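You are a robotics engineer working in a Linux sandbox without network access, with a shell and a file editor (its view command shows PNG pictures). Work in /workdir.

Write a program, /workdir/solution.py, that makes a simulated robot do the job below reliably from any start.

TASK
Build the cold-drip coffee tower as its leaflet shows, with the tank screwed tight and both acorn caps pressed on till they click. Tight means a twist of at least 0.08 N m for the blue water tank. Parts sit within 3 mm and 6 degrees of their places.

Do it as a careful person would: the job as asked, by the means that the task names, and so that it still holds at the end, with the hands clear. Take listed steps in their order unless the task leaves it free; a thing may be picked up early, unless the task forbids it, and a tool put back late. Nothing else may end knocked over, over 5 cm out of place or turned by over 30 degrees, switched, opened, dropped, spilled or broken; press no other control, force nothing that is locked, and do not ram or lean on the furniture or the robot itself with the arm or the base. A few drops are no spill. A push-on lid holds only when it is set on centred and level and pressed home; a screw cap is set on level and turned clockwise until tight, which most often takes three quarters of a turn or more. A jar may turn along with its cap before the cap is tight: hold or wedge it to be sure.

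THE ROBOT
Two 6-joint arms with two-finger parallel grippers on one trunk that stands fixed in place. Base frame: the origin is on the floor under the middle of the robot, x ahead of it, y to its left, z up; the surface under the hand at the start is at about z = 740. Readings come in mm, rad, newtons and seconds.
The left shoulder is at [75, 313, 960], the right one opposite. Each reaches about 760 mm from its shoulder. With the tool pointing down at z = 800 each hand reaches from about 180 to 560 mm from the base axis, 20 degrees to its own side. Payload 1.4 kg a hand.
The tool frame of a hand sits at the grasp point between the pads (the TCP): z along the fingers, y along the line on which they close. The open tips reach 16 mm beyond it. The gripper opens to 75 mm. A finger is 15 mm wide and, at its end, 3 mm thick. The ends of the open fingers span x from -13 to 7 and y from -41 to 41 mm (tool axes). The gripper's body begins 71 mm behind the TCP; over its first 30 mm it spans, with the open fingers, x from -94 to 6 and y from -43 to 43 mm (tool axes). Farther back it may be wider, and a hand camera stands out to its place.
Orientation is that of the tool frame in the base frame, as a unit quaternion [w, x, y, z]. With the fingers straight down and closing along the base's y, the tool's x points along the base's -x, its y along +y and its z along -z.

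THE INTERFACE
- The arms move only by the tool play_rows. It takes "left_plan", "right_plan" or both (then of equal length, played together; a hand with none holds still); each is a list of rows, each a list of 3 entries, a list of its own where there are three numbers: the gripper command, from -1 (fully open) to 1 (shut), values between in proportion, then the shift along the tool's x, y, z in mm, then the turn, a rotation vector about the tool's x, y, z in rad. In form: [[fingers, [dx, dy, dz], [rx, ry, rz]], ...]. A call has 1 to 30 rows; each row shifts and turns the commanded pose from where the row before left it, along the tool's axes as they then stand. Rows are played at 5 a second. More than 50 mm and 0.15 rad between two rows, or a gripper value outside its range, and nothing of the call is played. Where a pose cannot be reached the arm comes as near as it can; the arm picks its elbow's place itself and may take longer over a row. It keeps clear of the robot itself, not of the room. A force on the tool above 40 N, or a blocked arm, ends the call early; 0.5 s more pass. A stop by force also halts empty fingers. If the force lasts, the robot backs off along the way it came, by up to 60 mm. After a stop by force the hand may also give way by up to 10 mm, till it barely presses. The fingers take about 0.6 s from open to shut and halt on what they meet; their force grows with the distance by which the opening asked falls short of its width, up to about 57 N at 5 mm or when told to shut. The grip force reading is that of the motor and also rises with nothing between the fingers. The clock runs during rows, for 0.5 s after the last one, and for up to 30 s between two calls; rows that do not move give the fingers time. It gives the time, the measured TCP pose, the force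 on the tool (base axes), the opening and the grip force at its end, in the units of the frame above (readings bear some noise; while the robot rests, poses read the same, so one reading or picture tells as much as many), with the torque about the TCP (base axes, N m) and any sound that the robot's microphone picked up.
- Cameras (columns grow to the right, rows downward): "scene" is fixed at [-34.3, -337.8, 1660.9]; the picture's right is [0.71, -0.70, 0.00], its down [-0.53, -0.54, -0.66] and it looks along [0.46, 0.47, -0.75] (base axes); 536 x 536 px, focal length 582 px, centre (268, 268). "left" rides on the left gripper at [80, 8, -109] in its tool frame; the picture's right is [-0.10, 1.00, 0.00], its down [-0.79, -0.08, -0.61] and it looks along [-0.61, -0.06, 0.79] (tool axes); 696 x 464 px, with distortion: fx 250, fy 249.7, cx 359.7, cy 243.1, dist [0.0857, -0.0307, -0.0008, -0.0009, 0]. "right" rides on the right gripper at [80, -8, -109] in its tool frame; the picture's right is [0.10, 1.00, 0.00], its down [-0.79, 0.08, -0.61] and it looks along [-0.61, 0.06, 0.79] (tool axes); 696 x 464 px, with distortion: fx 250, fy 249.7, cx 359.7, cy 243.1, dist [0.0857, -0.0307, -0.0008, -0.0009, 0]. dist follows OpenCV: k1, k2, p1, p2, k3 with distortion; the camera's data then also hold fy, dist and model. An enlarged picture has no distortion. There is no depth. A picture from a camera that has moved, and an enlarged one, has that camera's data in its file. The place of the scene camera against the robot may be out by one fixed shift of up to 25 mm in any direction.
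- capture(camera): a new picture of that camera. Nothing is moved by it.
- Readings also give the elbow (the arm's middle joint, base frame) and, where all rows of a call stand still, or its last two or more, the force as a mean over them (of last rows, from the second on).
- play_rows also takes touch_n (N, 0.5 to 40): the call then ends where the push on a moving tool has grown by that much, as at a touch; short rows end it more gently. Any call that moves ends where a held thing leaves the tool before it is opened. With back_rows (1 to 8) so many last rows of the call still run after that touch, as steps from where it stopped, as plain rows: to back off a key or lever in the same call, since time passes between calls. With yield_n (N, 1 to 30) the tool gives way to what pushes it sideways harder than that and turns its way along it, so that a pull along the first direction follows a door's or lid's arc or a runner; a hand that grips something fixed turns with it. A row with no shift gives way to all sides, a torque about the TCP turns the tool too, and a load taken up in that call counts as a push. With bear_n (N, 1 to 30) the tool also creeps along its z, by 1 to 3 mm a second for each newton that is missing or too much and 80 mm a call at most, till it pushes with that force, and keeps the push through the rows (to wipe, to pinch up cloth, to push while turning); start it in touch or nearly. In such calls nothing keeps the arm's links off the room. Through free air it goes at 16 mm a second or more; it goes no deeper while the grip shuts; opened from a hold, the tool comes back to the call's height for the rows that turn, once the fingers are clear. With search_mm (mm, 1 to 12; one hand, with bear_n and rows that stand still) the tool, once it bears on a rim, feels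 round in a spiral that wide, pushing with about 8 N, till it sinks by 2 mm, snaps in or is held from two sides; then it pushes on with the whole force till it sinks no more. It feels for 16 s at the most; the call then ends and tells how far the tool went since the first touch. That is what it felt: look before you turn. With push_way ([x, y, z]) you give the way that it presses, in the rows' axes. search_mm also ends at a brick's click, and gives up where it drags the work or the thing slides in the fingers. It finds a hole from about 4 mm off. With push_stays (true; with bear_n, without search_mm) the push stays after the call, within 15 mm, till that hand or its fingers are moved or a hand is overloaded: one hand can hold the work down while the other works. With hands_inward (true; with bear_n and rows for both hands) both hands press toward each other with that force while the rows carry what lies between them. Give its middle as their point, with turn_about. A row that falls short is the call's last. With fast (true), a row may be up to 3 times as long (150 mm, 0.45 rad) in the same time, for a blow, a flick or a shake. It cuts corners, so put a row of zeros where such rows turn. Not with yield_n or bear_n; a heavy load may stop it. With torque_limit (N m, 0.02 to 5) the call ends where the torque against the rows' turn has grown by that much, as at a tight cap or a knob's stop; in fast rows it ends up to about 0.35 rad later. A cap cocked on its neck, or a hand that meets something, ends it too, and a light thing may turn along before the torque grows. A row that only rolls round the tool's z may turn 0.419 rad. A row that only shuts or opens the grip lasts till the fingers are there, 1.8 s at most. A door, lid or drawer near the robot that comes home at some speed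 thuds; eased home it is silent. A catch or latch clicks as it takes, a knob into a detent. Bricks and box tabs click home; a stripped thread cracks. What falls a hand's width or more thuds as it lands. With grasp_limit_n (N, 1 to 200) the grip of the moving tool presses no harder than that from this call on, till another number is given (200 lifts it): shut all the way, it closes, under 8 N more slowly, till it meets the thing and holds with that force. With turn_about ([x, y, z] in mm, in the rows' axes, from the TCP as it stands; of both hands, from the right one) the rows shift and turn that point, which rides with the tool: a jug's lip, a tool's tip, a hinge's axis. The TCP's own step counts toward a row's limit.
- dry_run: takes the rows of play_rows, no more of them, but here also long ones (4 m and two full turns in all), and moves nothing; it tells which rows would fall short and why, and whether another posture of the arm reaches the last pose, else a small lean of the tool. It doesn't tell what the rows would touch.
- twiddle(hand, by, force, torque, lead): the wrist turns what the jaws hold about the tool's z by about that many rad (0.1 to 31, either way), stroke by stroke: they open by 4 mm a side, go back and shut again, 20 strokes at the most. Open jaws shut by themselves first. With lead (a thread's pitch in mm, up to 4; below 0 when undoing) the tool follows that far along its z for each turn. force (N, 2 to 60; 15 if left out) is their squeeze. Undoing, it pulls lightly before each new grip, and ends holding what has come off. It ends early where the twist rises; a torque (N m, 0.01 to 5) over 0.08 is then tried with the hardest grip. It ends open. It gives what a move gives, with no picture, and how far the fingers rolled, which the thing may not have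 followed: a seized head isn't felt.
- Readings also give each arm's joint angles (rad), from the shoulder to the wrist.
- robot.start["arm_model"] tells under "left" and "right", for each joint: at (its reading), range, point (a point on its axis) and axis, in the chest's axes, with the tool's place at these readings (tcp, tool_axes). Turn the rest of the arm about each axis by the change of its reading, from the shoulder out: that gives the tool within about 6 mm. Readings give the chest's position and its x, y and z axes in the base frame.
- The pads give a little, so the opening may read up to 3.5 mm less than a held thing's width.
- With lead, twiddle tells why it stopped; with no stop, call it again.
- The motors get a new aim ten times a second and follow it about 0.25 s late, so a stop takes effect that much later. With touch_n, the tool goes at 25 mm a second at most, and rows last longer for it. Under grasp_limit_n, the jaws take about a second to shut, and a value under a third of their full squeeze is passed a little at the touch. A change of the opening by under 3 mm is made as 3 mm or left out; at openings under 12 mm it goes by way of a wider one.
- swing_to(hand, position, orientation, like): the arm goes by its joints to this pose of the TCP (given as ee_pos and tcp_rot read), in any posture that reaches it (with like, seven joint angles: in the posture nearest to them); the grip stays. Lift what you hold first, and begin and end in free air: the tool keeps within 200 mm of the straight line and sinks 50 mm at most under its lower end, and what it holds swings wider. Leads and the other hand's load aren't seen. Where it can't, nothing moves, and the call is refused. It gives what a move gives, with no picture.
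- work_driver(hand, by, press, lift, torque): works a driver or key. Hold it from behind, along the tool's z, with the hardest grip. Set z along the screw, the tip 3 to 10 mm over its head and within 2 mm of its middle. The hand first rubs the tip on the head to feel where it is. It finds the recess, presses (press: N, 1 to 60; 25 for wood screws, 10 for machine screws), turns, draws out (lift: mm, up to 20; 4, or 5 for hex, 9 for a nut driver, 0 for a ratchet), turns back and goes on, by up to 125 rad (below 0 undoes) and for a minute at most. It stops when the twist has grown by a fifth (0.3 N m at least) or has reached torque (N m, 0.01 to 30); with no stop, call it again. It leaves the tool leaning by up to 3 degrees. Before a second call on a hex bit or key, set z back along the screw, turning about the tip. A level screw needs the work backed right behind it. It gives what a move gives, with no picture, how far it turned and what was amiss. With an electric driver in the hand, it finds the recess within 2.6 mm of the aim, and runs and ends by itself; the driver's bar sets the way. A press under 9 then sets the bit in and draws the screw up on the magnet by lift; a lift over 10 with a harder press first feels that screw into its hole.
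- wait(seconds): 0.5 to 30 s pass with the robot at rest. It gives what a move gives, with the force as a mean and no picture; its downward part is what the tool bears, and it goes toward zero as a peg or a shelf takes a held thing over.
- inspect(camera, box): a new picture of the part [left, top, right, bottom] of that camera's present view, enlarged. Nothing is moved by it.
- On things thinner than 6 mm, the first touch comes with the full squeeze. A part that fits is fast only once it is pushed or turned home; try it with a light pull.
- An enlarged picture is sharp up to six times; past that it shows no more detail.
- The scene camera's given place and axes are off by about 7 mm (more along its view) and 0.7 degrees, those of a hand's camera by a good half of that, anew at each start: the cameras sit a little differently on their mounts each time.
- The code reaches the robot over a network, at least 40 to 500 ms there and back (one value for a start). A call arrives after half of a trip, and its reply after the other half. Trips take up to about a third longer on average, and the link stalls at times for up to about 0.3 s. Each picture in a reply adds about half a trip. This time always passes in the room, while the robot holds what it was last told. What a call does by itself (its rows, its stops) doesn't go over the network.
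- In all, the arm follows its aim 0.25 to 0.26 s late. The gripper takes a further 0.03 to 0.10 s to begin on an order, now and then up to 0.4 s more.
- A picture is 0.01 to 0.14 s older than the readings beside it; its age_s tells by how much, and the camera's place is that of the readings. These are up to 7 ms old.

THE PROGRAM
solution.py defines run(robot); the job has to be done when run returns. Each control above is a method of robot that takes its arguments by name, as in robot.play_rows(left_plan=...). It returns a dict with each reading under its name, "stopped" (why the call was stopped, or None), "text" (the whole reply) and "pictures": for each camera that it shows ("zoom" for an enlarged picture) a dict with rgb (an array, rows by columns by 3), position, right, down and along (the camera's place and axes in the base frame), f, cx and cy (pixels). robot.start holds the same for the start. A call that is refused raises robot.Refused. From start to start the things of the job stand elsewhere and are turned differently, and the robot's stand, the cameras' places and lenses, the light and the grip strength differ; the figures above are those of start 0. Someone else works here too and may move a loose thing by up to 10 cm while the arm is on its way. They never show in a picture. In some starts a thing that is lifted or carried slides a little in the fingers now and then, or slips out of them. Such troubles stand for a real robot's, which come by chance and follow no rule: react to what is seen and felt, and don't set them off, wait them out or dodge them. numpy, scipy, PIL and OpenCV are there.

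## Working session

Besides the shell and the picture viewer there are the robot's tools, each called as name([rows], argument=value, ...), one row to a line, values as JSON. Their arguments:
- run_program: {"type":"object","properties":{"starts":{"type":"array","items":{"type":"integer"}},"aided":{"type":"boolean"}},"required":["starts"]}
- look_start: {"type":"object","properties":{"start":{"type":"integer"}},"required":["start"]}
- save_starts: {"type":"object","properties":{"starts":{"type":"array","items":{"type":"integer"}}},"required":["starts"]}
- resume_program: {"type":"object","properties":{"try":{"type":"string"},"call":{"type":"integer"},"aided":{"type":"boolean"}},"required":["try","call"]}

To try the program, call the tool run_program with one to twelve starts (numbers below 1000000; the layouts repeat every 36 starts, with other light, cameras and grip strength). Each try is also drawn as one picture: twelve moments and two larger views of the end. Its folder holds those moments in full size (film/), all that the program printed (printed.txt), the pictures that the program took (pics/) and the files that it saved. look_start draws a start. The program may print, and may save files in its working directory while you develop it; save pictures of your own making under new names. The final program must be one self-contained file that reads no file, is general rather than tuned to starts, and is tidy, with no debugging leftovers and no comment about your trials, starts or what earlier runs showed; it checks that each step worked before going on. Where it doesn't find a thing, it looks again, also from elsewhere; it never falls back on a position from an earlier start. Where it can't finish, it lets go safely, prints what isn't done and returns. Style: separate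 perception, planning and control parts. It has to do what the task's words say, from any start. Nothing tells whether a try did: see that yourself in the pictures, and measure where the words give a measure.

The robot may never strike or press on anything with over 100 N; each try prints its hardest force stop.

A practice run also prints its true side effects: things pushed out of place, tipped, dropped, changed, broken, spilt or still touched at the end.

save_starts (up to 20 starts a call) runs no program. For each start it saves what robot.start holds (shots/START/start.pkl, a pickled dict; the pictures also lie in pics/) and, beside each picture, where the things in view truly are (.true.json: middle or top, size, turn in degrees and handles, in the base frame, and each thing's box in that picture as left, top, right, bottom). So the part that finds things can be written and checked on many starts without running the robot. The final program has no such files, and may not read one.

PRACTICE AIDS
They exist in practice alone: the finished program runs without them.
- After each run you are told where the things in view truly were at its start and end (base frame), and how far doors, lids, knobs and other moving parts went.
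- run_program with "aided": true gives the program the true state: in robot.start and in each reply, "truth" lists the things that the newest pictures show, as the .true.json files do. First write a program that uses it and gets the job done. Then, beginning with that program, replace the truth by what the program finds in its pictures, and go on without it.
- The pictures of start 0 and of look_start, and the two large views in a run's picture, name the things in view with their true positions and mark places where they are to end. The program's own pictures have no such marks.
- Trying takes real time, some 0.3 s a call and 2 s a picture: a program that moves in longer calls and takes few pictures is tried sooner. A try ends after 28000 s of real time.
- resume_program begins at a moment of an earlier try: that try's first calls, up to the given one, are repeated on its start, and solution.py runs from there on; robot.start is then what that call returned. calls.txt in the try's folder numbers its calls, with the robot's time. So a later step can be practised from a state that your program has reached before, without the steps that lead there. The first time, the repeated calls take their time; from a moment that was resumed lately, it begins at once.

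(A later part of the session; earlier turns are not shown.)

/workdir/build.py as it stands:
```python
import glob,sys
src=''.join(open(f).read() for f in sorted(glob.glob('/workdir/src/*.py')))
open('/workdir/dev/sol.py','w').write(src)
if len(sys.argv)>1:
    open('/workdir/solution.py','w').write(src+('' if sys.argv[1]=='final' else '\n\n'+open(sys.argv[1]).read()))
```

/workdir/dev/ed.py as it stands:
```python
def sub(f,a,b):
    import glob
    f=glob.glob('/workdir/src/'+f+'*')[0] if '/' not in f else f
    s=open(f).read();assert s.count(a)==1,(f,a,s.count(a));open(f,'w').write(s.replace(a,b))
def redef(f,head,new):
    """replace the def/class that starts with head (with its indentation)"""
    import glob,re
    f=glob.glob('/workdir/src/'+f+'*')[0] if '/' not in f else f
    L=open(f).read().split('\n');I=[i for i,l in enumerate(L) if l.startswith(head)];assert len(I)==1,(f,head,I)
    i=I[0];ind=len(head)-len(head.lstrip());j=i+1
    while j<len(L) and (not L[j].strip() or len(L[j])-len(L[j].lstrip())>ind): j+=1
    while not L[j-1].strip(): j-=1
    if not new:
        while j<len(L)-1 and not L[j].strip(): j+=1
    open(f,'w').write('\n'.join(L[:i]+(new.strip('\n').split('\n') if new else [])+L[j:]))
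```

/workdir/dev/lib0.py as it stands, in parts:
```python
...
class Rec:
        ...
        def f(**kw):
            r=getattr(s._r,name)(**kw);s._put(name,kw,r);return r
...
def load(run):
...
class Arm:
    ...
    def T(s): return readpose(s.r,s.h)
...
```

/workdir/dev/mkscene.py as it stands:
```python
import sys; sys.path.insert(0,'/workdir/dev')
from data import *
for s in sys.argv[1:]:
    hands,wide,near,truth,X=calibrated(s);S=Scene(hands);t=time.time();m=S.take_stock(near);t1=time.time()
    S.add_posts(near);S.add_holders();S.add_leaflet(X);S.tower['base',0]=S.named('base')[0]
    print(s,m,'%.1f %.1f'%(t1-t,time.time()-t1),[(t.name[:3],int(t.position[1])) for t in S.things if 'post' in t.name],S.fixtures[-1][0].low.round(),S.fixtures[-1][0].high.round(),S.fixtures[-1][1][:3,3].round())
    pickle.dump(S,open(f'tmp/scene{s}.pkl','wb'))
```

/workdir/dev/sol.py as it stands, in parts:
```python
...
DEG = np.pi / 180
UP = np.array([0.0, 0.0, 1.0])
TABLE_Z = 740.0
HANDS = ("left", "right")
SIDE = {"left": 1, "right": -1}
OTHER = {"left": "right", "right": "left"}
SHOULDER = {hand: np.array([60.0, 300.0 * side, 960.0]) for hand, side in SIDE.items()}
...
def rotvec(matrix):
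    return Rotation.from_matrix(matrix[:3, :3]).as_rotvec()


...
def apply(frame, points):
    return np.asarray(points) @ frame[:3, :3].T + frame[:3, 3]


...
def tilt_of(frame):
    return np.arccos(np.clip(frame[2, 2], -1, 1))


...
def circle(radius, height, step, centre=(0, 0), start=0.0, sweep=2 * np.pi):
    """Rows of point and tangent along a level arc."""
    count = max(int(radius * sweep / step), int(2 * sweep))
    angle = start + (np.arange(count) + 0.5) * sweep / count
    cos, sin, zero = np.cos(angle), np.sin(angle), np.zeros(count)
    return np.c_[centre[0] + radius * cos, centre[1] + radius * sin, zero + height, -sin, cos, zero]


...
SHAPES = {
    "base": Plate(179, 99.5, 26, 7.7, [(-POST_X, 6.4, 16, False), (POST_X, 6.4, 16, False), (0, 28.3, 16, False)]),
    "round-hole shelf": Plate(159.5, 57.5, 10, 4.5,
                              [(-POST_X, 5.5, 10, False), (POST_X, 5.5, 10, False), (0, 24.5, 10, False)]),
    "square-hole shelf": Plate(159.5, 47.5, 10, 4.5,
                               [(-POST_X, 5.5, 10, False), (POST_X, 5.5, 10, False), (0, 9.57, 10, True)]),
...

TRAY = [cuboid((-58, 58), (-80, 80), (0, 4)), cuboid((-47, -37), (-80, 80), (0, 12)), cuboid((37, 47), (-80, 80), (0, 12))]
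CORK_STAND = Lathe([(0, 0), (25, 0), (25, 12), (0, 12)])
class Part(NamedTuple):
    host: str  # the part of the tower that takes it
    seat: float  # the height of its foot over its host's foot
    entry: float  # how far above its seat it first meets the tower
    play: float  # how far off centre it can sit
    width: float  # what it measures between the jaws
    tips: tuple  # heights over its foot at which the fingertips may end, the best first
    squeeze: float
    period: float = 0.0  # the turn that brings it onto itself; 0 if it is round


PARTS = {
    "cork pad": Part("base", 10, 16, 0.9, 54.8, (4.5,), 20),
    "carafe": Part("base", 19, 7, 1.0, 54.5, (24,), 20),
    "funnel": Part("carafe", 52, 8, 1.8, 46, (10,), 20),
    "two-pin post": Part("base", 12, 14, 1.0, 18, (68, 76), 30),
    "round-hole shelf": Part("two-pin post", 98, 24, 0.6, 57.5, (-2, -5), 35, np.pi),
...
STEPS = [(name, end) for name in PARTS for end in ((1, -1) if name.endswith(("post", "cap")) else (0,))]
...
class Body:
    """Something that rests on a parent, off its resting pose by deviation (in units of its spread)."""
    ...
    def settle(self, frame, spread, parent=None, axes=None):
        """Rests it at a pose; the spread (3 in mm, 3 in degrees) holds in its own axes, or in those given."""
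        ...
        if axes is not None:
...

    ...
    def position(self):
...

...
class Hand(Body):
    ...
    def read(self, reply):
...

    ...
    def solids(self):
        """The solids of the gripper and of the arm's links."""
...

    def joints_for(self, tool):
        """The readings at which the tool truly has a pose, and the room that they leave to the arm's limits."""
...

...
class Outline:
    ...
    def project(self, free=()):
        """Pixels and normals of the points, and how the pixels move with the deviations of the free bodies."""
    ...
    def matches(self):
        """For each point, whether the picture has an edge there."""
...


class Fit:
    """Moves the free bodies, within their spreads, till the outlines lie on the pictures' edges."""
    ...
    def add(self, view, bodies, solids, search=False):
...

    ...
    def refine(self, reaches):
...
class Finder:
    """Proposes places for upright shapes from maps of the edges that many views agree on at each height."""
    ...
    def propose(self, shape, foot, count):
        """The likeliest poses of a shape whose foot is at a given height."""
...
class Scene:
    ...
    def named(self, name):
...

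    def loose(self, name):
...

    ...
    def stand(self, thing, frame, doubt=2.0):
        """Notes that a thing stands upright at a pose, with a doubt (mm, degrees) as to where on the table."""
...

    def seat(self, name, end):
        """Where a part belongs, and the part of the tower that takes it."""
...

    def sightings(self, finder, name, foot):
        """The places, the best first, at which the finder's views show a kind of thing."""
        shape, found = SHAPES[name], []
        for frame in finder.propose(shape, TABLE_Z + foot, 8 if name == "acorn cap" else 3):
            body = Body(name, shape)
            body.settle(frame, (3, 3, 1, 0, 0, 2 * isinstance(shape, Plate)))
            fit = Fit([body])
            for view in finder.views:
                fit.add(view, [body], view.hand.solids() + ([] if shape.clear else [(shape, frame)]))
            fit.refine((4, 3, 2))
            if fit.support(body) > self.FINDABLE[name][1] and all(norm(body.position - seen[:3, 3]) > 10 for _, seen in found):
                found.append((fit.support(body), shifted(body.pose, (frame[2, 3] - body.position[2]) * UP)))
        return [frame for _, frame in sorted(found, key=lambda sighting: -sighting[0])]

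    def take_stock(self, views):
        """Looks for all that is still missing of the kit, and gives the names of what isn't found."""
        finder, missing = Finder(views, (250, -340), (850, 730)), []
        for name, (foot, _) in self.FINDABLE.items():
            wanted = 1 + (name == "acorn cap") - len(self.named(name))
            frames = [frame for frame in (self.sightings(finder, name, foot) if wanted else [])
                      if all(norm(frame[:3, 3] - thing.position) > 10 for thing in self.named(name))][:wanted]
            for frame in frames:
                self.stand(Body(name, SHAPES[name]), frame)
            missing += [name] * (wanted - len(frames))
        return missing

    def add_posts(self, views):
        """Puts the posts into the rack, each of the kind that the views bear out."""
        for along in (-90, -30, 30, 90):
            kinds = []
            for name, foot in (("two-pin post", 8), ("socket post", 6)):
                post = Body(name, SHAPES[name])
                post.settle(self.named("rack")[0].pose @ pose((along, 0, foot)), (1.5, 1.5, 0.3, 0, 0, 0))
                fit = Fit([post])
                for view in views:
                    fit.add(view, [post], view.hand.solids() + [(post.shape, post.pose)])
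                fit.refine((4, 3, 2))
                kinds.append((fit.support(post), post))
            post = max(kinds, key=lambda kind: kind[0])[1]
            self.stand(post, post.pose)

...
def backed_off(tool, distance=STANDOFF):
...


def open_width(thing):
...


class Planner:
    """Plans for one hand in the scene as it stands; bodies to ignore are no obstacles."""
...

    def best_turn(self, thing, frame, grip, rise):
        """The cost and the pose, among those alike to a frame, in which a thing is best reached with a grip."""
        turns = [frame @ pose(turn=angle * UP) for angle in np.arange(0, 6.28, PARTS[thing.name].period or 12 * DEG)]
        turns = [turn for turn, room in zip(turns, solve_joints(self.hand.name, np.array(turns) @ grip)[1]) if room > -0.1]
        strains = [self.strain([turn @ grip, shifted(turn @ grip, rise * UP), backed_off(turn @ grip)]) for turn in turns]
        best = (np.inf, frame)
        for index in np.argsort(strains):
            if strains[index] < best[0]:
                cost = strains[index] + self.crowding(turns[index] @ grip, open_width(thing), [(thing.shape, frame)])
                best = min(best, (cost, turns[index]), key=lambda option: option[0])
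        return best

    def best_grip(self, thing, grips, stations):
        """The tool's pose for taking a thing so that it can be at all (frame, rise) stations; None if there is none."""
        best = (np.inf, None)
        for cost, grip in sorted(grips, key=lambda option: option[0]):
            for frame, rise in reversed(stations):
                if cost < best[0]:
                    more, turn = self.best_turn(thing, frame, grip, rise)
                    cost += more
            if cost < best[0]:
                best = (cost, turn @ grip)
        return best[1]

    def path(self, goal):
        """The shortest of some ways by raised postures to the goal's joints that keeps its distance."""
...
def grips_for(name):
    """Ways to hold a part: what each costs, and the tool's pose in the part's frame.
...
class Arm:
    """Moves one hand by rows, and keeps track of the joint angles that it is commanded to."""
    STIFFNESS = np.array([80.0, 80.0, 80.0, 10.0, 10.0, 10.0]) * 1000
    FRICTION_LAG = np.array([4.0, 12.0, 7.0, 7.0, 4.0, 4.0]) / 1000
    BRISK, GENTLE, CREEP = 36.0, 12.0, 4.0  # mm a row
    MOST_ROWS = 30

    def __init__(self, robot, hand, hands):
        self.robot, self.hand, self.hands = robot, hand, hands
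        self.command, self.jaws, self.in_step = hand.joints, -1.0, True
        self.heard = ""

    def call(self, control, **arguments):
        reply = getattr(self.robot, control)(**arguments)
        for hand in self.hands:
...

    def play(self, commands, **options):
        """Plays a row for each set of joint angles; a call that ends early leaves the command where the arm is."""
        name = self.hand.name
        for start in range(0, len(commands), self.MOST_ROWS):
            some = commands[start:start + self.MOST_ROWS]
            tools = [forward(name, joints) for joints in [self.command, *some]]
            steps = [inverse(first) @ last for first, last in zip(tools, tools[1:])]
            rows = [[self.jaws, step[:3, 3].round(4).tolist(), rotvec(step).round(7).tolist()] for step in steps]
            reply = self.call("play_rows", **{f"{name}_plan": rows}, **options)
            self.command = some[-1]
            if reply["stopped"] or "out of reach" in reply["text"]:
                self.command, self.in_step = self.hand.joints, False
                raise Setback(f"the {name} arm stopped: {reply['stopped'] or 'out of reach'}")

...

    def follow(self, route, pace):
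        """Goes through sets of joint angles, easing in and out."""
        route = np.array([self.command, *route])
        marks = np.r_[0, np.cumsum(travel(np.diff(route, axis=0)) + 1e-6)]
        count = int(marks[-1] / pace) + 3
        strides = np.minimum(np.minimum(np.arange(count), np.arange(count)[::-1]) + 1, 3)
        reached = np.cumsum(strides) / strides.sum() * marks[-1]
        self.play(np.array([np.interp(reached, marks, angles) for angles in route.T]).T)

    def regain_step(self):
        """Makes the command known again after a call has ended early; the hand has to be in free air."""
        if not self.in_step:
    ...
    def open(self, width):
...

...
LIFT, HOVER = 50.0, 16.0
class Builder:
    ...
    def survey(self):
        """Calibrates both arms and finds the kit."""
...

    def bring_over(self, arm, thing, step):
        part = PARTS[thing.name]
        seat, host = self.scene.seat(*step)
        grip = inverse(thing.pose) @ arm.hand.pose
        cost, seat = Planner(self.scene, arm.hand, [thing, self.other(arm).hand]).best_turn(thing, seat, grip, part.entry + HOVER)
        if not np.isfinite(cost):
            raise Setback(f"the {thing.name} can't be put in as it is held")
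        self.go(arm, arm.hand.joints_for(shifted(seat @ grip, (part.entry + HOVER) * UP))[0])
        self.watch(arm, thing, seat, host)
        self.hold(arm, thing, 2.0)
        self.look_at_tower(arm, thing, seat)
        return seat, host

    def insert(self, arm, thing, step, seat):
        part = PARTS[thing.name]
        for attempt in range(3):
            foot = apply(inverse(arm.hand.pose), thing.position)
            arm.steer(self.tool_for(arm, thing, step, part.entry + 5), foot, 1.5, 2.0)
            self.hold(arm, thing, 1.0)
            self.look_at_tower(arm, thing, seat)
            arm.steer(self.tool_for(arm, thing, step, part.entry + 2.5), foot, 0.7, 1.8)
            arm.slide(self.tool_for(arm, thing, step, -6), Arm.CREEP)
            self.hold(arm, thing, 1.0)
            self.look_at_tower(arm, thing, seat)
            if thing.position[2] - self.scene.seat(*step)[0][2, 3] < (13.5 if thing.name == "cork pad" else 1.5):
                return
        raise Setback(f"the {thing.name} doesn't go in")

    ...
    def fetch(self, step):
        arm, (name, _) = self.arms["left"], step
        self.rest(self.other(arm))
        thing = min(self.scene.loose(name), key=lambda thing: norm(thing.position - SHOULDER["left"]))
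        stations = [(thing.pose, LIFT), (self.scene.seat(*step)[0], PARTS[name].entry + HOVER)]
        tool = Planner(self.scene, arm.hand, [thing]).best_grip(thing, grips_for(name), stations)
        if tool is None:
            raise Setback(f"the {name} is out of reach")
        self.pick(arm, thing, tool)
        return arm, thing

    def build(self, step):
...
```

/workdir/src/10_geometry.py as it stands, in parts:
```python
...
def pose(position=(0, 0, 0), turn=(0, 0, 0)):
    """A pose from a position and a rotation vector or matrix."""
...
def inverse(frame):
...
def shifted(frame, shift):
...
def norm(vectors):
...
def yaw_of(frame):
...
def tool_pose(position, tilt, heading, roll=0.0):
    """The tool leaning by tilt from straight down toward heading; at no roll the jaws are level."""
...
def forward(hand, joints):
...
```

```bash
cd /workdir && python3 - <<'E'
import sys; sys.path.insert(0,'dev')
from ed import *
redef('44','    def add_posts','''
    def add_posts(self, views):
        """Puts the posts into the rack, two of a kind to each end, the way round that the views bear out."""
        rack, options = self.named("rack")[0], []
        for way in (1, -1):
            posts = [self.examine(views, name, rack.pose @ pose((way * along, 0, foot)), 1.5) for name, along, foot in RACKED]
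            options.append((sum(support for support, _ in posts), posts))
        for _, post in max(options, key=lambda option: option[0])[1]:
            self.stand(post, post.pose)
''')
redef('44','    def sightings','''
    @staticmethod
    def examine(views, name, frame, doubt):
        """Fits an upright thing near a pose to the views; gives its support and its body."""
        body = Body(name, SHAPES[name])
        body.settle(frame, (doubt, doubt, 0.5, 0, 0, 2 * isinstance(body.shape, Plate)))
        fit = Fit([body])
        for view in views:
            fit.add(view, [body], view.hand.solids() + ([] if body.shape.clear else [(body.shape, frame)]))
        fit.refine((4, 3, 2))
        support = fit.support(body)
        body.deviation[2] = 0
        return support, body

    def sightings(self, finder, name):
        """The things of a kind that the finder's views show, the surest first."""
        foot, proof = self.FINDABLE[name]
        frames = finder.propose(SHAPES[name], TABLE_Z + foot, 8 if name == "acorn cap" else 3)
        found = sorted((self.examine(finder.views, name, frame, 3) for frame in frames), key=lambda option: -option[0])
        return [body for support, body in found if support > proof]
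''')
redef('44','    def take_stock','''
    def take_stock(self, views):
        """Looks for all that is still missing of the kit, and gives the names of what isn't found."""
        finder, missing = Finder(views, (250, -340), (850, 730)), []
        for name in self.FINDABLE:
            wanted = 1 + (name == "acorn cap") - len(self.named(name))
            for body in self.sightings(finder, name) if wanted else []:
                if wanted and all(norm(body.position - thing.position) > 10 for thing in self.named(name)):
                    self.stand(body, body.pose)
                    wanted -= 1
            missing += [name] * wanted
        return missing
''')
sub('30','TRAY = [','RACKED = [("two-pin post", 90, 8), ("two-pin post", 30, 8), ("socket post", -30, 6), ("socket post", -90, 6)]\nTRAY = [')
E
python3 build.py; python3 dev/mkscene.py 12; cat > dev/plantest.py <<'E'
import sys; sys.path.insert(0,'/workdir/dev')
from data import *
def desc(T): return '%2.0f/%+4.0f'%(np.degrees(np.arccos(-T[2,2])),np.degrees(np.arctan2(T[1,2],T[0,2])))
for s in sys.argv[1:]:
    S=pickle.load(open(f'tmp/scene{s}.pkl','rb'));H=S.hands;t0=time.time();out=[]
    for h in H.values(): h.joints=h.joints_for(tool_pose((290,420*SIDE[h.name],1020),15*DEG,0))[0]
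    rest=H['right'].joints;L=H['left']
    for step in STEPS:
        name=step[0];part=PARTS[name];thing=min(S.loose(name),key=lambda t:norm(t.position-SHOULDER['left']));seat,host=S.seat(*step)
        tool=Planner(S,L,[thing]).best_grip(thing,grips_for(name),[(thing.pose,LIFT),(seat,part.entry+HOVER)])
        o=name[:4]+' '
        if tool is None:
            o+='NONE d=%d '%norm(thing.position[:2]-SHOULDER['left'][:2])+''.join(h[0] for h in HANDS if Planner(S,H[h],[thing,H[OTHER[h]]]).best_grip(thing,grips_for(name),[(thing.pose,LIFT)]) is not None)
        else:
            grip=inverse(thing.pose)@tool;L.opening=open_width(thing)
            o+=desc(tool)+('' if Planner(S,L).path(L.joints_for(backed_off(tool))[0]) else '!P1')
            c,seat2=Planner(S,L,[thing]).best_turn(thing,seat@pose(turn=yaw_of(thing.pose)*0*UP),grip,part.entry+HOVER)
            L.joints=L.joints_for(tool)[0];L.opening=part.width;thing.settle(thing.pose,np.zeros(6),L);L.joints=L.joints_for(shifted(tool,LIFT*UP))[0]
            g=L.joints_for(shifted(seat2@grip,(part.entry+HOVER)*UP))[0]
            o+='>'+desc(seat2@grip)[3:]+' %.1f'%c+('' if Planner(S,L).path(g) else '!P2')
            L.joints=L.joints_for(backed_off(seat2@grip))[0]
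        thing.settle(seat,np.zeros(6),host);S.tower[step]=thing;out.append(o)
    print(s,'%.0fs'%(time.time()-t0),' | '.join(out))
E
(python3 dev/plantest.py 2 3 4 > tmp/a.txt 2>&1 & python3 dev/plantest.py 8 9 10 > tmp/b.txt 2>&1; wait); cat tmp/a.txt tmp/b.txt
```

```text
12 [] 20.6 0.4 [('two', 33), ('two', -23), ('soc', -81), ('soc', -138)] [   0. -206. -300.] [ 60. 263. 205.] [778. 301. 845.]
2 9s cork NONE d=447 l | cara 15/ +24> -11 0.0 | funn 15/ +12> -11 0.0 | two- 50/ -21> -11 0.0 | two- 55/ -33> -11 0.0 | roun 15/ -84> +61 1.0 | coll 20/  +0> -11 0.0 | cup 20/ -12> -11 0.1 | filt 25/ -24> -11 0.2 | dish 25/ -36> -11 0.0 | sock 65/ -57> -11 0.0 | sock NONE d=737 r | squa 20/ +56> +21 0.8 | acor 35/ -48> -11 0.0 | acor 25/ -36> -23 0.1 | valv 30/ -55>  +1 0.2 | tank 35/ -36> -11 0.0 | lid 40/ -60> -11 0.0
3 7s cork NONE d=447 l | cara 15/ +36> -11 0.1 | funn 20/ +24> -11 0.0 | two- 40/ -26>  +1 0.0 | two- 50/ -26> -11 0.0 | roun 17/ +41> +37 0.6 | coll 20/  +0> -11 0.1 | cup 25/ -12> -11 0.0 | filt 25/ -24> -11 0.5 | dish 25/ -36> -11 0.1 | sock 60/ -50>  +1 0.0 | sock NONE d=753 r | squa 32/ +44> +40 0.8 | acor 35/ -48>  +1 0.1 | acor 30/ -48> -11 0.0 | valv 35/ -46>  +1 0.1 | tank 40/ -36> -11 0.0 | lid 40/ -60> -11 0.1
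4 8s cork NONE d=486 l | cara 15/ +36>  -2 0.0 | funn 15/ +24>  -2 0.0 | two- 70/ -25>  -2 0.0 | two- 70/ -37> +22 0.4 | roun 15/ +95> -74 0.8 | coll 20/ +12>  -2 0.0 | cup 20/  +0>  -2 0.1 | filt 25/ -12>  -2 0.2 | dish 20/ -36>  -2 0.1 | sock NONE d=761 r | sock NONE d=777 r | squa NONE d=605  | acor 25/ -36>  -2 0.0 | acor 35/ -48> -14 0.0 | valv 30/ -27> -14 0.1 | tank 35/ -36>  -2 0.0 | lid 40/ -48>  -2 0.0
8 8s cork NONE d=415 l | cara 10/ +36> -12 0.0 | funn 10/ +12> -12 0.0 | two- 40/ -32>  +0 0.0 | two- 45/ -32> -24 0.0 | roun 15/ +80> +72 0.6 | coll 10/ +12> -12 0.0 | cup 15/ -12> -12 0.0 | filt 20/ -24> -12 0.0 | dish 15/ -36> -12 0.0 | sock 50/ -56>  +0 0.0 | sock 65/  -8> -24 0.0 | squa 20/ +40> +32 0.6 | acor 25/ -48>  +0 0.0 | acor 35/ -12> -24 0.0 | valv 25/  -6>  -3 0.0 | tank 25/ -36> -12 0.1 | lid 40/ -48> -12 0.0
9 9s cork NONE d=449 l | cara 10/ +24> -10 0.0 | funn 10/  +0> -10 0.0 | two- 40/ -21> -10 0.0 | two- 45/ -33> -22 0.0 | roun  0/ +78> -82 0.3 | coll 10/ -12> -10 0.0 | cup 10/  +0> -10 0.0 | filt 20/ -36> -10 0.0 | dish 15/ -36> -10 0.0 | sock 45/ -33> -10 0.0 | sock 55/ -57> -22 0.0 | squa 30/ +78> -82 2.0 | acor 20/ -60> -10 0.0 | acor 45/ +12> -22 0.0 | valv 20/ -14>  -7 0.0 | tank 25/ -36> -10 0.0 | lid 50/ -48> -10 0.0
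10 8s cork NONE d=486 l | cara 15/ +24>  -4 0.0 | funn 15/ +12>  -4 0.0 | two- 50/ -33>  -4 0.0 | two- 55/ -57> -16 0.0 | roun 13/  +2>  +2 0.7 | coll 20/ +12>  -4 0.0 | cup 20/ -12>  -4 0.1 | filt 25/ -24>  -4 0.2 | dish 25/ -36>  -4 0.0 | sock NONE d=712 r | sock NONE d=756 r | squa NONE d=606  | acor 30/ -48>  -4 0.0 | acor 35/ -12> -16 0.0 | valv 30/ -22> -13 0.1 | tank 35/ -36>  -4 0.0 | lid 40/ -48>  -4 0.0
```

```bash
cd /workdir && head -8 runs/008_start2/calls.txt | cut -c1-150; python3 - <<'E'
import sys; sys.path.insert(0,'dev')
from ed import *
sub('30','''0 if it is round
''','''0 if it is round
    drop: float = 0.0  # how far above its seat it has to be let go, as the fingers can't follow
''')
sub('30','(4.5,), 20)','(4.5,), 20, drop=13)')
sub('70','''best_turn(thing, seat, grip, part.entry + HOVER)''','''best_turn(thing, grip, *self.station(step))''')
sub('70','''cost, seat = Planner''','''cost, frame = Planner''')
sub('70','''shifted(seat @ grip, (part.entry + HOVER) * UP)''','''shifted(frame @ grip, self.station(step)[1] * UP)''')
sub('70','''(self.scene.seat(*step)[0], PARTS[name].entry + HOVER)]''','''self.station(step)]''')
sub('70','''    def bring_over(''','''    def station(self, step):
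        """Where a part is let go, and how far above that it hovers first."""
        part = PARTS[step[0]]
        return shifted(self.scene.seat(*step)[0], part.drop * UP), part.entry - part.drop + HOVER

    def bring_over(''')
sub('70','step, -6)','step, part.drop - 6)')
sub('70','(13.5 if thing.name == "cork pad" else 1.5)','part.drop + 1.5')
sub('50','def best_turn(self, thing, frame, grip, rise)','def best_turn(self, thing, grip, frame, rise)')
sub('50','self.best_turn(thing, frame, grip, rise)','self.best_turn(thing, grip, frame, rise)')
sub('dev/plantest.py','(seat,part.entry+HOVER)])','(shifted(seat,part.drop*UP),part.entry+HOVER)])')
sub('dev/plantest.py','seat@pose(turn=yaw_of(thing.pose)*0*UP),grip,','grip,shifted(seat,part.drop*UP),')
E
cat > dev/harness.py <<'E'
# appended to the program in development
import sys, os, pickle, time, traceback
sys.path.insert(0, '/workdir/dev')
import lib0
cv2.setNumThreads(1)
np.set_printoptions(precision=1, suppress=True, linewidth=220)
DEV = dict(n=0, calls=0, t=0.0)
class Rec(lib0.Rec):
    def _put(s, name, kw, r):
        DEV['calls'] += name != 'start'; DEV['t'] = r.get('time_s', DEV['t'])
        if r.get('truth'): DEV['truth'] = r['truth']
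        extra = [l for l in r.get('text', '').split('\n') if l and not l.startswith(('left', 'right', 'chest', 'time'))]
        if name not in ('inspect', 'start', 'capture') and (extra or r.get('stopped')): print('   TEXT', DEV['calls'], r.get('stopped'), extra)
        super()._put(name, kw, r)
def overlay(view, outlines):
    im = np.ascontiguousarray(view.image[..., ::-1])
    for o in outlines:
        if o.view is view:
            for a, k in zip(o.project()[0], o.matches()):
                if np.all(np.abs(a) < 5000): cv2.circle(im, (int(a[0]*16), int(a[1]*16)), 14, (0,255,0) if k else (0,0,255), -1, cv2.LINE_AA, 4)
    return im[::-1, ::-1]
def six(T): return np.r_[T[:3, 3], rotvec(T) / DEG]
def dump(obj, name):
    import types
    mod = sys.modules.setdefault('sol', types.ModuleType('sol'))
    for k, v in list(globals().items()):
        if isinstance(v, type) and v.__module__ in (__name__, 'sol'): v.__module__ = 'sol'; setattr(mod, k, v)
    class P(pickle.Pickler):
        def persistent_id(s, o):
            if isinstance(o, (Lathe, Plate)): return next((k for k, v in SHAPES.items() if v is o), None)
    with open(name, 'wb') as f: P(f).dump(obj)
def undump(name):
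    class U(pickle.Unpickler):
        def persistent_load(s, k): return SHAPES[k]
        def find_class(s, m, n): return globals()[n] if m == 'sol' else super().find_class(m, n)
    return U(open(name, 'rb')).load()
def wrap(cls, name):
    def deco(f):
        old = getattr(cls, name); setattr(cls, name, lambda *a, **k: f(old, *a, **k))
    return deco
@wrap(Eyes, 'close_up')
def _(old, self, *a, **k):
    v = old(self, *a, **k); DEV.setdefault('views', []).append((v, DEV['calls'])); return v
@wrap(Eyes, 'look')
def _(old, self, hands, points, groups, *a, **k):
    DEV['n'] += 1; DEV['views'] = []; t = time.process_time(); thing = groups[-1][-1]; before = thing.pose
    dump((self.scene, hands, points, groups), 'L/%03d.pkl' % DEV['n'])
    fit = old(self, hands, points, groups, *a, **k)
    line = '  look %d c%d t%.0f cpu%.1f %s sup %.2f moved %s' % (DEV['n'], DEV['calls'], DEV['t'], time.process_time() - t, thing.name[:7], fit.support(thing), np.r_[thing.position - before[:3, 3], rotvec(thing.pose @ inverse(before)) / DEG])
    if len(groups) > 1:
        line += ' tower ' + ' '.join('%d' % (100 * fit.support(b)) for b in groups[0])
        if DEV.get('step'): line += ' off seat %s tilt %.1f' % (thing.position - self.scene.seat(*DEV['step'])[0][:3, 3], tilt_of(thing.pose) / DEG)
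    line += ' hand ' + ' '.join('%.1f' % norm(h.deviation) for h in hands)
    print(line)
    cv2.imwrite('L/%03d.jpg' % DEV['n'], np.hstack([cv2.resize(overlay(v, fit.outlines), (696, 464)) for v, _ in DEV['views']]))
    pickle.dump([(c, v.nominal_focal, v.centre) for v, c in DEV['views']], open('L/%03d.views' % DEV['n'], 'wb'))
    return fit
@wrap(Arm, 'steer')
def _(old, self, tool, point, *a, **k):
    c = DEV['calls']; r = old(self, tool, point, *a, **k)
    print('   steer', DEV['calls'] - c, r, apply(self.hand.pose, point) - apply(tool, point), 'rot', rotvec(self.hand.pose @ inverse(tool)) / DEG); return r
@wrap(Arm, 'call')
def _(old, self, *a, **k):
    self.robot.tag = dict(h=self.hand.name, before=self.command, where=[f.name for f in traceback.extract_stack()[-14:] if f.name not in ('_', '<lambda>')]); return old(self, *a, **k)
@wrap(Arm, 'shut')
def _(old, self, *a, **k):
    p = self.hand.pose; r = old(self, *a, **k); T = self.hand.pose
    print('   shut', self.hand.name, self.hand.opening, 'tilt %.0f head %.0f' % (np.arccos(-T[2,2]) / DEG, np.arctan2(T[1,2], T[0,2]) / DEG), 'hand moved', six(inverse(p) @ T)); return r
def begin(robot, state=None):
    sys.stdout = open('out.txt', 'w', buffering=1); os.makedirs('L', exist_ok=True)
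    robot = Rec(robot); B = Builder(robot)
    if state:
        scene, arms = undump(state); B.hands = scene.hands; B.scene = B.eyes.scene = scene
        for n, arm in B.arms.items():
            arm.hand, arm.hands = B.hands[n], list(B.hands.values()); arm.command, arm.jaws, arm.in_step = arms[n]
    return B
def checkpoint(B, name):
    dump((B.scene, {n: (a.command, a.jaws, a.in_step) for n, a in B.arms.items()}), 'L/state_%s.pkl' % name); print('CHECKPOINT', name, 'call', DEV['calls'], 't', DEV['t'], 'cpu %.0f' % time.process_time())
E
cat > build.py <<'E'
import glob,sys
src=''.join(open(f).read() for f in sorted(glob.glob('/workdir/src/*.py')))
H=open('/workdir/dev/harness.py').read()
open('/workdir/dev/sol.py','w').write(src)
if len(sys.argv)>1:
    open('/workdir/solution.py','w').write(src+('' if sys.argv[1]=='final' else '\n\n'+H+open(sys.argv[1]).read()))
E
cat > dev/t1.py <<'E'
def run(robot):
    B = begin(robot)
    try:
        B.survey(); checkpoint(B, 'survey')
        for k, step in enumerate(STEPS[:6]):
            DEV['step'] = step; print('STEP', step); B.build(step); checkpoint(B, k)
    except Exception: traceback.print_exc(file=sys.stdout)
E
python3 build.py dev/t1.py
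```

```text
1 2.0 s play_rows
2 4.1 s play_rows
3 4.2 s inspect
4 4.3 s inspect
5 5.9 s play_rows
6 5.9 s inspect
7 6.0 s inspect
8 7.8 s play_rows
```

run_program(starts=[8,9])

```text
start 8: the program ran to its end; ended at 27 s after 22 calls; force stops 0; side effects: none; picture: runs/009_start8/film.png
truly, at the start (base frame, mm): tower base middle [494.0, 203.0, 753.0], turned -108.0 degrees; cork pad middle [337.0, 610.0, 756.0], turned -89.0 degrees; small carafe middle [329.0, 480.0, 770.0], turned -82.0 degrees; carafe funnel middle [446.0, 365.0, 750.0], turned -111.0 degrees; two-pin post middle [601.0, 19.0, 809.0], turned -92.0 degrees; two-pin post middle [599.0, -41.0, 809.0], turned -92.0 degrees; round-hole shelf middle [489.0, 508.0, 757.0], turned -100.0 degrees; brass collar middle [365.0, 328.0, 747.0], turned -75.0 degrees; amber brew cup middle [355.0, 217.0, 770.0], turned -85.0 degrees; stemmed filter middle [358.0, 129.0, 765.0], turned -75.0 degrees; drip dish middle [356.0, 57.0, 747.0], turned -118.0 degrees; socket post middle [597.0, -101.0, 798.0], turned -92.0 degrees; socket post middle [594.0, -161.0, 798.0], turned -92.0 degrees; square-hole shelf middle [580.0, 492.0, 757.0], turned -100.0 degrees; drip valve middle [505.0, 52.0, 772.0], turned -111.0 degrees; tank lid middle [425.0, -206.0, 752.0], turned -122.0 degrees
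truly, at the end (base frame, mm): tower base middle [494.0, 203.0, 753.0], turned -108.0 degrees; cork pad middle [337.0, 610.0, 756.0], turned -89.0 degrees; small carafe middle [329.0, 480.0, 770.0], turned -82.0 degrees; carafe funnel middle [446.0, 365.0, 750.0], turned -111.0 degrees; two-pin post middle [601.0, 19.0, 809.0], turned -92.0 degrees; two-pin post middle [599.0, -41.0, 809.0], turned -92.0 degrees; round-hole shelf middle [489.0, 508.0, 757.0], turned -100.0 degrees; brass collar middle [365.0, 328.0, 747.0], turned -75.0 degrees; amber brew cup middle [355.0, 217.0, 770.0], turned -85.0 degrees; stemmed filter middle [358.0, 129.0, 765.0], turned -75.0 degrees; drip dish middle [356.0, 57.0, 747.0], turned -118.0 degrees; socket post middle [597.0, -101.0, 798.0], turned -92.0 degrees; socket post middle [594.0, -161.0, 798.0], turned -92.0 degrees; square-hole shelf middle [580.0, 492.0, 757.0], turned -100.0 degrees; drip valve middle [505.0, 52.0, 772.0], turned -111.0 degrees; tank lid middle [425.0, -206.0, 752.0], turned -122.0 degrees

start 9: the program ran to its end; ended at 22 s after 22 calls; force stops 0; side effects: none; picture: runs/009_start9/film.png
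truly, at the start (base frame, mm): tower base middle [489.0, 217.0, 753.0], turned -82.0 degrees; cork pad middle [384.0, 612.0, 756.0], turned -79.0 degrees; small carafe middle [400.0, 477.0, 770.0], turned -79.0 degrees; carafe funnel middle [483.0, 356.0, 750.0], turned -90.0 degrees; two-pin post middle [642.0, 77.0, 809.0], turned -93.0 degrees; two-pin post middle [639.0, 17.0, 809.0], turned -93.0 degrees; round-hole shelf middle [508.0, 489.0, 757.0], turned -102.0 degrees; brass collar middle [358.0, 303.0, 747.0], turned -87.0 degrees; amber brew cup middle [362.0, 217.0, 770.0], turned -83.0 degrees; stemmed filter middle [351.0, 151.0, 765.0], turned -80.0 degrees; drip dish middle [413.0, 49.0, 747.0], turned -119.0 degrees; socket post middle [636.0, -43.0, 798.0], turned -93.0 degrees; socket post middle [633.0, -103.0, 798.0], turned -93.0 degrees; square-hole shelf middle [599.0, 470.0, 757.0], turned -102.0 degrees; tank lid middle [512.0, -198.0, 752.0], turned -110.0 degrees; acorn cap middle [506.0, -101.0, 750.0], turned -85.0 degrees
truly, at the end (base frame, mm): tower base middle [489.0, 217.0, 753.0], turned -82.0 degrees; cork pad middle [384.0, 612.0, 756.0], turned -79.0 degrees; small carafe middle [400.0, 477.0, 770.0], turned -79.0 degrees; carafe funnel middle [483.0, 356.0, 750.0], turned -90.0 degrees; two-pin post middle [642.0, 77.0, 809.0], turned -93.0 degrees; two-pin post middle [639.0, 17.0, 809.0], turned -93.0 degrees; round-hole shelf middle [508.0, 489.0, 757.0], turned -102.0 degrees; brass collar middle [358.0, 303.0, 747.0], turned -87.0 degrees; amber brew cup middle [362.0, 217.0, 770.0], turned -83.0 degrees; stemmed filter middle [351.0, 151.0, 765.0], turned -80.0 degrees; drip dish middle [413.0, 49.0, 747.0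], turned -119.0 degrees; socket post middle [636.0, -43.0, 798.0], turned -93.0 degrees; socket post middle [633.0, -103.0, 798.0], turned -93.0 degrees; square-hole shelf middle [599.0, 470.0, 757.0], turned -102.0 degrees; drip valve middle [493.0, 63.0, 772.0], turned -89.0 degrees; tank lid middle [512.0, -198.0, 752.0], turned -110.0 degrees
```

```bash
cd /workdir; cat runs/009_start8/out.txt runs/009_start9/out.txt
```

```text
Traceback (most recent call last):
  File "solution.py", line 1563, in run
    B.survey(); checkpoint(B, 'survey')
    ~~~~~~~~^^
  File "solution.py", line 1351, in survey
    arm.follow([solve_joints(name, tool_pose(position, tilt * DEG, heading * DEG, roll * DEG))[0]], Arm.BRISK)
    ~~~~~~~~~~^^^^^^^^^^^^^^^^^^^^^^^^^^^^^^^^^^^^^^^^^^^^^^^^^^^^^^^^^^^^^^^^^^^^^^^^^^^^^^^^^^^^^^^^^^^^^^^^
  File "solution.py", line 1254, in follow
    self.play(np.array([np.interp(reached, marks, angles) for angles in route.T]).T)
    ~~~~~~~~~^^^^^^^^^^^^^^^^^^^^^^^^^^^^^^^^^^^^^^^^^^^^^^^^^^^^^^^^^^^^^^^^^^^^^^^
  File "solution.py", line 1238, in play
    reply = self.call("play_rows", **{f"{name}_plan": rows}, **options)
  File "solution.py", line 1520, in <lambda>
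    old = getattr(cls, name); setattr(cls, name, lambda *a, **k: f(old, *a, **k))
                                                                 ~^^^^^^^^^^^^^^
  File "solution.py", line 1545, in _
    self.robot.tag = dict(h=self.hand.name, before=self.command, where=[f.name for f in traceback.extract_stack()[-14:] if f.name not in ('_', '<lambda>')]); return old(self, *a, **k)
                                                                                                                                                                     ~~~^^^^^^^^^^^^^^^
  File "solution.py", line 1224, in call
    reply = getattr(self.robot, control)(**arguments)
  File "/workdir/dev/lib0.py", line 53, in f
    r=getattr(s._r,name)(**kw);s._put(name,kw,r);return r
Refused: row 3 steps farther than a row can; nothing moved
Traceback (most recent call last):
  File "solution.py", line 1563, in run
    B.survey(); checkpoint(B, 'survey')
    ~~~~~~~~^^
  File "solution.py", line 1351, in survey
    arm.follow([solve_joints(name, tool_pose(position, tilt * DEG, heading * DEG, roll * DEG))[0]], Arm.BRISK)
    ~~~~~~~~~~^^^^^^^^^^^^^^^^^^^^^^^^^^^^^^^^^^^^^^^^^^^^^^^^^^^^^^^^^^^^^^^^^^^^^^^^^^^^^^^^^^^^^^^^^^^^^^^^
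  File "solution.py", line 1254, in follow
    self.play(np.array([np.interp(reached, marks, angles) for angles in route.T]).T)
    ~~~~~~~~~^^^^^^^^^^^^^^^^^^^^^^^^^^^^^^^^^^^^^^^^^^^^^^^^^^^^^^^^^^^^^^^^^^^^^^^
  File "solution.py", line 1238, in play
    reply = self.call("play_rows", **{f"{name}_plan": rows}, **options)
  File "solution.py", line 1520, in <lambda>
    old = getattr(cls, name); setattr(cls, name, lambda *a, **k: f(old, *a, **k))
                                                                 ~^^^^^^^^^^^^^^
  File "solution.py", line 1545, in _
    self.robot.tag = dict(h=self.hand.name, before=self.command, where=[f.name for f in traceback.extract_stack()[-14:] if f.name not in ('_', '<lambda>')]); return old(self, *a, **k)
                                                                                                                                                                     ~~~^^^^^^^^^^^^^^^
  File "solution.py", line 1224, in call
    reply = getattr(self.robot, control)(**arguments)
  File "/workdir/dev/lib0.py", line 53, in f
    r=getattr(s._r,name)(**kw);s._put(name,kw,r);return r
Refused: row 3 steps farther than a row can; nothing moved
```

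```bash
cd /workdir && python3 - <<'E'
import sys; sys.path.insert(0,'dev')
from ed import *
redef('60','    def follow','''
    def follow(self, route, pace):
        """Goes through sets of joint angles, easing in and out."""
        route = np.vstack([np.linspace(first, last, 8) for first, last in zip([self.command, *route], route)])
        lengths = [max(norm(step[:3, 3]), self.MM_PER_RAD * norm(rotvec(step))) for step in self.steps(route)]
        marks = np.r_[0, np.cumsum(np.add(lengths, 1e-6))]
        count = int(marks[-1] / pace) + 3
        strides = np.minimum(np.minimum(np.arange(count), np.arange(count)[::-1]) + 1, 3)
        reached = np.cumsum(strides) / strides.sum() * marks[-1]
        self.play(np.array([np.interp(reached, marks, angles) for angles in route.T]).T)
''')
sub('60','''            tools = [forward(name, joints) for joints in [self.command, *some]]
            steps = [inverse(first) @ last for first, last in zip(tools, tools[1:])]
            rows = [[self.jaws, step[:3, 3].round(4).tolist(), rotvec(step).round(7).tolist()] for step in steps]
''','''            rows = [[self.jaws, step[:3, 3].tolist(), rotvec(step).tolist()] for step in self.steps([self.command, *some])]
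''')
sub('60','''    def play(''','''    def steps(self, route):
        """The tool's steps, in its own axes, between sets of joint angles."""
        tools = [forward(self.hand.name, joints) for joints in route]
        return [inverse(first) @ last for first, last in zip(tools, tools[1:])]

    def play(''')
sub('60','    MOST_ROWS = 30\n','    MM_PER_RAD = 300.0\n    MOST_ROWS = 30\n')
sub('dev/t1.py','traceback.print_exc(file=sys.stdout)','fail()')
open('dev/harness.py','a').write('''def fail():
    e = sys.exc_info()[1]; print('FAIL', repr(e), [(f.name, f.lineno) for f in traceback.extract_tb(e.__traceback__) if f.name not in ('_', '<lambda>')])
''')
E
python3 build.py dev/t1.py
```

```text
(no output)
```

run_program(starts=[8])

```text
start 8: the program ran to its end; ended at 338 s after 220 calls; force stops 0; side effects: tower shelf is still touched; picture: runs/010_start8/film.png
truly, at the start (base frame, mm): tower base middle [494.0, 203.0, 753.0], turned -108.0 degrees; cork pad middle [337.0, 610.0, 756.0], turned -89.0 degrees; small carafe middle [329.0, 480.0, 770.0], turned -82.0 degrees; carafe funnel middle [446.0, 365.0, 750.0], turned -111.0 degrees; two-pin post middle [601.0, 19.0, 809.0], turned -92.0 degrees; two-pin post middle [599.0, -41.0, 809.0], turned -92.0 degrees; round-hole shelf middle [489.0, 508.0, 757.0], turned -100.0 degrees; brass collar middle [365.0, 328.0, 747.0], turned -75.0 degrees; amber brew cup middle [355.0, 217.0, 770.0], turned -85.0 degrees; stemmed filter middle [358.0, 129.0, 765.0], turned -75.0 degrees; drip dish middle [356.0, 57.0, 747.0], turned -118.0 degrees; socket post middle [597.0, -101.0, 798.0], turned -92.0 degrees; socket post middle [594.0, -161.0, 798.0], turned -92.0 degrees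; square-hole shelf middle [580.0, 492.0, 757.0], turned -100.0 degrees; drip valve middle [505.0, 52.0, 772.0], turned -111.0 degrees; tank lid middle [425.0, -206.0, 752.0], turned -122.0 degrees
truly, at the end (base frame, mm): tower base middle [494.0, 203.0, 753.0], turned -108.0 degrees; cork pad middle [495.0, 204.0, 754.0], turned -114.0 degrees; small carafe middle [495.0, 203.0, 789.0], turned -130.0 degrees; carafe funnel middle [495.0, 204.0, 821.0], turned -135.0 degrees; two-pin post middle [514.0, 264.0, 813.0], turned -59.0 degrees; two-pin post middle [475.0, 143.0, 813.0], turned -83.0 degrees; round-hole shelf middle [495.0, 204.0, 900.0], turned -108.0 degrees; brass collar middle [365.0, 328.0, 747.0], turned -75.0 degrees; amber brew cup middle [355.0, 217.0, 770.0], turned -85.0 degrees; stemmed filter middle [358.0, 129.0, 765.0], turned -75.0 degrees; drip dish middle [356.0, 57.0, 747.0], turned -118.0 degrees; socket post middle [595.0, -100.0, 798.0], turned -91.0 degrees; socket post middle [594.0, -160.0, 798.0], turned -91.0 degrees; square-hole shelf middle [580.0, 492.0, 757.0], turned -100.0 degrees; drip valve middle [505.0, 52.0, 772.0], turned -111.0 degrees; tank lid middle [425.0, -206.0, 752.0], turned -122.0 degrees
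```

```bash
cd /workdir; cat runs/010_start8/out.txt
```

```text
CHECKPOINT survey call 60 t 62.8 cpu 29
STEP ('cork pad', 0)
  look 1 c63 t96 cpu0.1 cork pa sup 0.79 moved [0.7 1.4 0.1 0.  0.  0. ] hand 0.4
   steer 2 True [0.6 0.9 0.4] rot [ 0. -0. -0.]
   shut left 52.9 tilt 10 head 12 hand moved [-1.  -0.7  0.6  0.  -0.1 -0. ]
  look 2 c68 t104 cpu0.0 cork pa sup 0.79 moved [ 0.2  0.6  0.  -0.2  0.3 -0. ] hand 0.0
  look 3 c72 t114 cpu0.2 cork pa sup 0.69 moved [-0.  -0.3  0.5 -0.1  0.  -0. ] tower 92 off seat [-3.8  0.6 36.2] tilt 0.3 hand 0.6 2.0
   steer 1 True [-0.8  0.7 -0.3] rot [ 0.1 -0.1 -0.1]
  look 4 c75 t116 cpu0.2 cork pa sup 0.75 moved [ 0.  -0.2  0.1 -0.   0.1  0. ] tower 94 off seat [-0.9  0.9 20.9] tilt 0.1 hand 1.0 2.8
   steer 1 True [ 0.1 -0.4  1.1] rot [-0.  -0.1 -0. ]
  look 5 c79 t121 cpu0.2 cork pa sup 0.71 moved [ 0.2 -0.   0.3 -0.  -0.1 -0. ] tower 89 off seat [ 0.   0.7 13.7] tilt 0.5 hand 1.2 2.8
  look 6 c84 t127 cpu0.2 cork pa sup 0.84 moved [-0.   0.8 -0.3  0.   0.3  0. ] tower 94 off seat [0.5 0.4 0.1] tilt 0.3 hand 0.4 2.5
CHECKPOINT 0 call 84 t 126.8 cpu 31
STEP ('carafe', 0)
  look 7 c87 t136 cpu0.1 carafe sup 0.77 moved [0.5 0.7 0.2 0.  0.  0. ] hand 0.3
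   steer 8 True [-0.9  0.3 -0.1] rot [-0.3  0.1  0.1]
   shut left 53.8 tilt 10 head 34 hand moved [-1.2 -1.2  0.3  0.2 -0.3 -0.2]
  look 8 c98 t150 cpu0.1 carafe sup 0.76 moved [ 0.   0.6 -0.1  0.   0.1 -0. ] hand 0.0
  look 9 c102 t159 cpu0.2 carafe sup 0.78 moved [ 0.5 -0.1  0.2  0.1 -0.1  0. ] tower 88 62 off seat [-1.1  1.3 25. ] tilt 0.3 hand 0.9 1.9
   steer 1 True [-0.1  1.2 -1. ] rot [ 0.  -0.2 -0. ]
  look 10 c105 t161 cpu0.3 carafe sup 0.81 moved [-0.2 -0.3  0.2  0.1 -0.  -0.1] tower 86 56 off seat [-0.1  1.1 11.2] tilt 0.2 hand 1.0 1.8
   steer 10 True [ 0.2 -0.2 -0.1] rot [ 0.   0.2 -0.1]
  look 11 c118 t174 cpu0.3 carafe sup 0.80 moved [ 0.1  0.2  0.6  0.1  0.2 -0. ] tower 91 51 off seat [0.4 0.2 0.2] tilt 0.1 hand 1.4 1.8
  look 12 c123 t180 cpu0.3 carafe sup 0.84 moved [0.1 1.  0.1 0.1 0.1 0.1] tower 87 56 off seat [0.6 0.2 0.1] tilt 0.1 hand 1.1 1.7
CHECKPOINT 1 call 123 t 180.5 cpu 32
STEP ('funnel', 0)
  look 13 c126 t188 cpu0.0 funnel sup 0.90 moved [ 1.4 -0.   0.   0.   0.   0. ] hand 0.1
   steer 7 True [-0.3  0.  -0.9] rot [-0.2  0.2  0.1]
   shut left 44.9 tilt 10 head 11 hand moved [-0.  -0.3  0.   0.  -0.  -0. ]
  look 14 c136 t201 cpu0.1 funnel sup 0.89 moved [ 0.2  0.3 -0.4 -0.1  0.2  0. ] hand 0.0
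  look 15 c140 t209 cpu0.3 funnel sup 0.71 moved [ 0.1  0.4  0.4 -0.   0.1  0. ] tower 94 54 81 off seat [ 0.2  1.1 30.7] tilt 0.9 hand 0.6 1.9
   steer 3 True [-0.6  0.3 -1.1] rot [-0.1 -0.1 -0. ]
  look 16 c145 t214 cpu0.3 funnel sup 0.68 moved [-0.1  0.  -0.2  0.  -0.  -0. ] tower 93 55 79 off seat [-0.6  0.6 11.7] tilt 0.2 hand 0.5 1.9
   steer 1 True [-0.1  0.6  0.2] rot [-0.2 -0.1 -0. ]
  look 17 c149 t218 cpu0.3 funnel sup 0.72 moved [ 0.4  0.1  0.5  0.2  0.3 -0. ] tower 93 49 85 off seat [-0.1  0.5 -0.2] tilt 0.2 hand 1.2 2.1
  look 18 c154 t224 cpu0.3 funnel sup 0.79 moved [-0.1  1.2 -0.5 -0.   0.3  0.2] tower 93 39 84 off seat [-0.1  0.4 -0.2] tilt 0.3 hand 0.4 2.0
CHECKPOINT 2 call 154 t 224.4 cpu 34
STEP ('two-pin post', 1)
  look 19 c157 t233 cpu0.0 two-pin sup 0.81 moved [ 1.1 -1.8 -0.2  0.   0.   0. ] hand 1.0
   steer 2 True [ 0.1 -0.7  0.7] rot [-0.2 -0.4  0.1]
   shut left 16.8 tilt 41 head -32 hand moved [-1.8  0.1  0.3  0.1 -0.2  0.1]
  look 20 c162 t241 cpu0.1 two-pin sup 0.75 moved [-0.4  0.6 -0.9  1.   0.8 -0.3] hand 0.0
  look 21 c166 t250 cpu0.3 two-pin sup 0.61 moved [ 0.4 -1.2  0.4 -0.2 -0.8 -0.1] tower 86 41 78 70 off seat [-5.7 -3.4 22.2] tilt 0.6 hand 1.2 2.4
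   steer 2 True [ 0.1  0.7 -1.9] rot [-0.1  0.1  0.1]
  look 22 c170 t253 cpu0.3 two-pin sup 0.63 moved [ 0.3  0.   0.1 -0.1 -0.4  0.1] tower 85 35 78 70 off seat [ 0.3  1.  17.1] tilt 0.4 hand 1.1 2.5
   steer 5 True [ 0.4 -0.   0.1] rot [-0.1  0.  -0.1]
  look 23 c178 t262 cpu0.3 two-pin sup 0.75 moved [-0.9 -0.2  0.8 -0.1  1.   0.1] tower 84 41 80 70 off seat [-0.2  0.   0.3] tilt 0.7 hand 1.7 2.6
  look 24 c183 t268 cpu0.3 two-pin sup 0.69 moved [-0.3 -0.1 -0.2  0.1  0.2 -0. ] tower 85 42 82 69 off seat [ 0.  -0.   0.3] tilt 0.2 hand 1.0 2.7
CHECKPOINT 3 call 183 t 268.3 cpu 36
STEP ('two-pin post', -1)
  look 25 c186 t278 cpu0.0 two-pin sup 0.76 moved [ 0.5 -1.6 -0.2  0.   0.   0. ] hand 1.3
   steer 2 True [ 1.   0.1 -0.2] rot [-0.2 -0.1  0.2]
   shut left 17.0 tilt 45 head -32 hand moved [-0.8 -0.7  0.1  0.1  0.   0.2]
  look 26 c191 t286 cpu0.0 two-pin sup 0.78 moved [-1.4 -0.  -1.2  0.9  1.8 -0.1] hand 0.0
  look 27 c195 t293 cpu0.3 two-pin sup 0.73 moved [ 0.3 -1.1  0.5 -0.7 -1.4 -0.1] tower 88 48 76 64 63 off seat [-5.2 -0.4 23.9] tilt 0.5 hand 1.5 2.3
   steer 3 True [-0.8  0.2 -1.7] rot [-0.2  0.1  0. ]
  look 28 c200 t297 cpu0.3 two-pin sup 0.74 moved [-0.1 -0.   0.2 -0.   0.   0. ] tower 88 46 80 60 66 off seat [-1.   0.5 17.5] tilt 0.2 hand 1.3 2.4
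   steer 1 True [-0.2 -0.5 -0.7] rot [-0.1  0.   0.1]
  look 29 c204 t302 cpu0.3 two-pin sup 0.84 moved [-1.4  0.9  0.8  0.6  1.1 -0.1] tower 86 46 77 66 69 off seat [0.4 0.3 0.2] tilt 0.7 hand 1.8 2.6
  look 30 c209 t308 cpu0.3 two-pin sup 0.83 moved [ 0.5  0.4 -0.3  0.1  0.  -0. ] tower 85 47 82 62 62 off seat [0.6 0.4 0.1] tilt 0.1 hand 1.5 2.6
CHECKPOINT 4 call 209 t 308.2 cpu 39
STEP ('round-hole shelf', 0)
  look 31 c212 t319 cpu0.0 round-h sup 0.86 moved [ 0.7  0.7 -0.1  0.   0.   0. ] hand 0.4
   steer 3 True [-0.1  0.3 -0.9] rot [-0.1 -0.4  0. ]
   shut left 57.3 tilt 15 head 79 hand moved [ 0.1 -0.8  0.6 -0.   0.2 -0.1]
  look 32 c218 t327 cpu0.0 round-h sup 0.85 moved [-0.7 -0.1  0.2 -0.   0.  -0.1] hand 0.0
FAIL Setback('the right arm stopped: out of reach') [('run', 1572), ('build', 1482), ('bring_over', 1437), ('watch', 1414), ('go', 1344), ('follow', 1259), ('play', 1246)]
```

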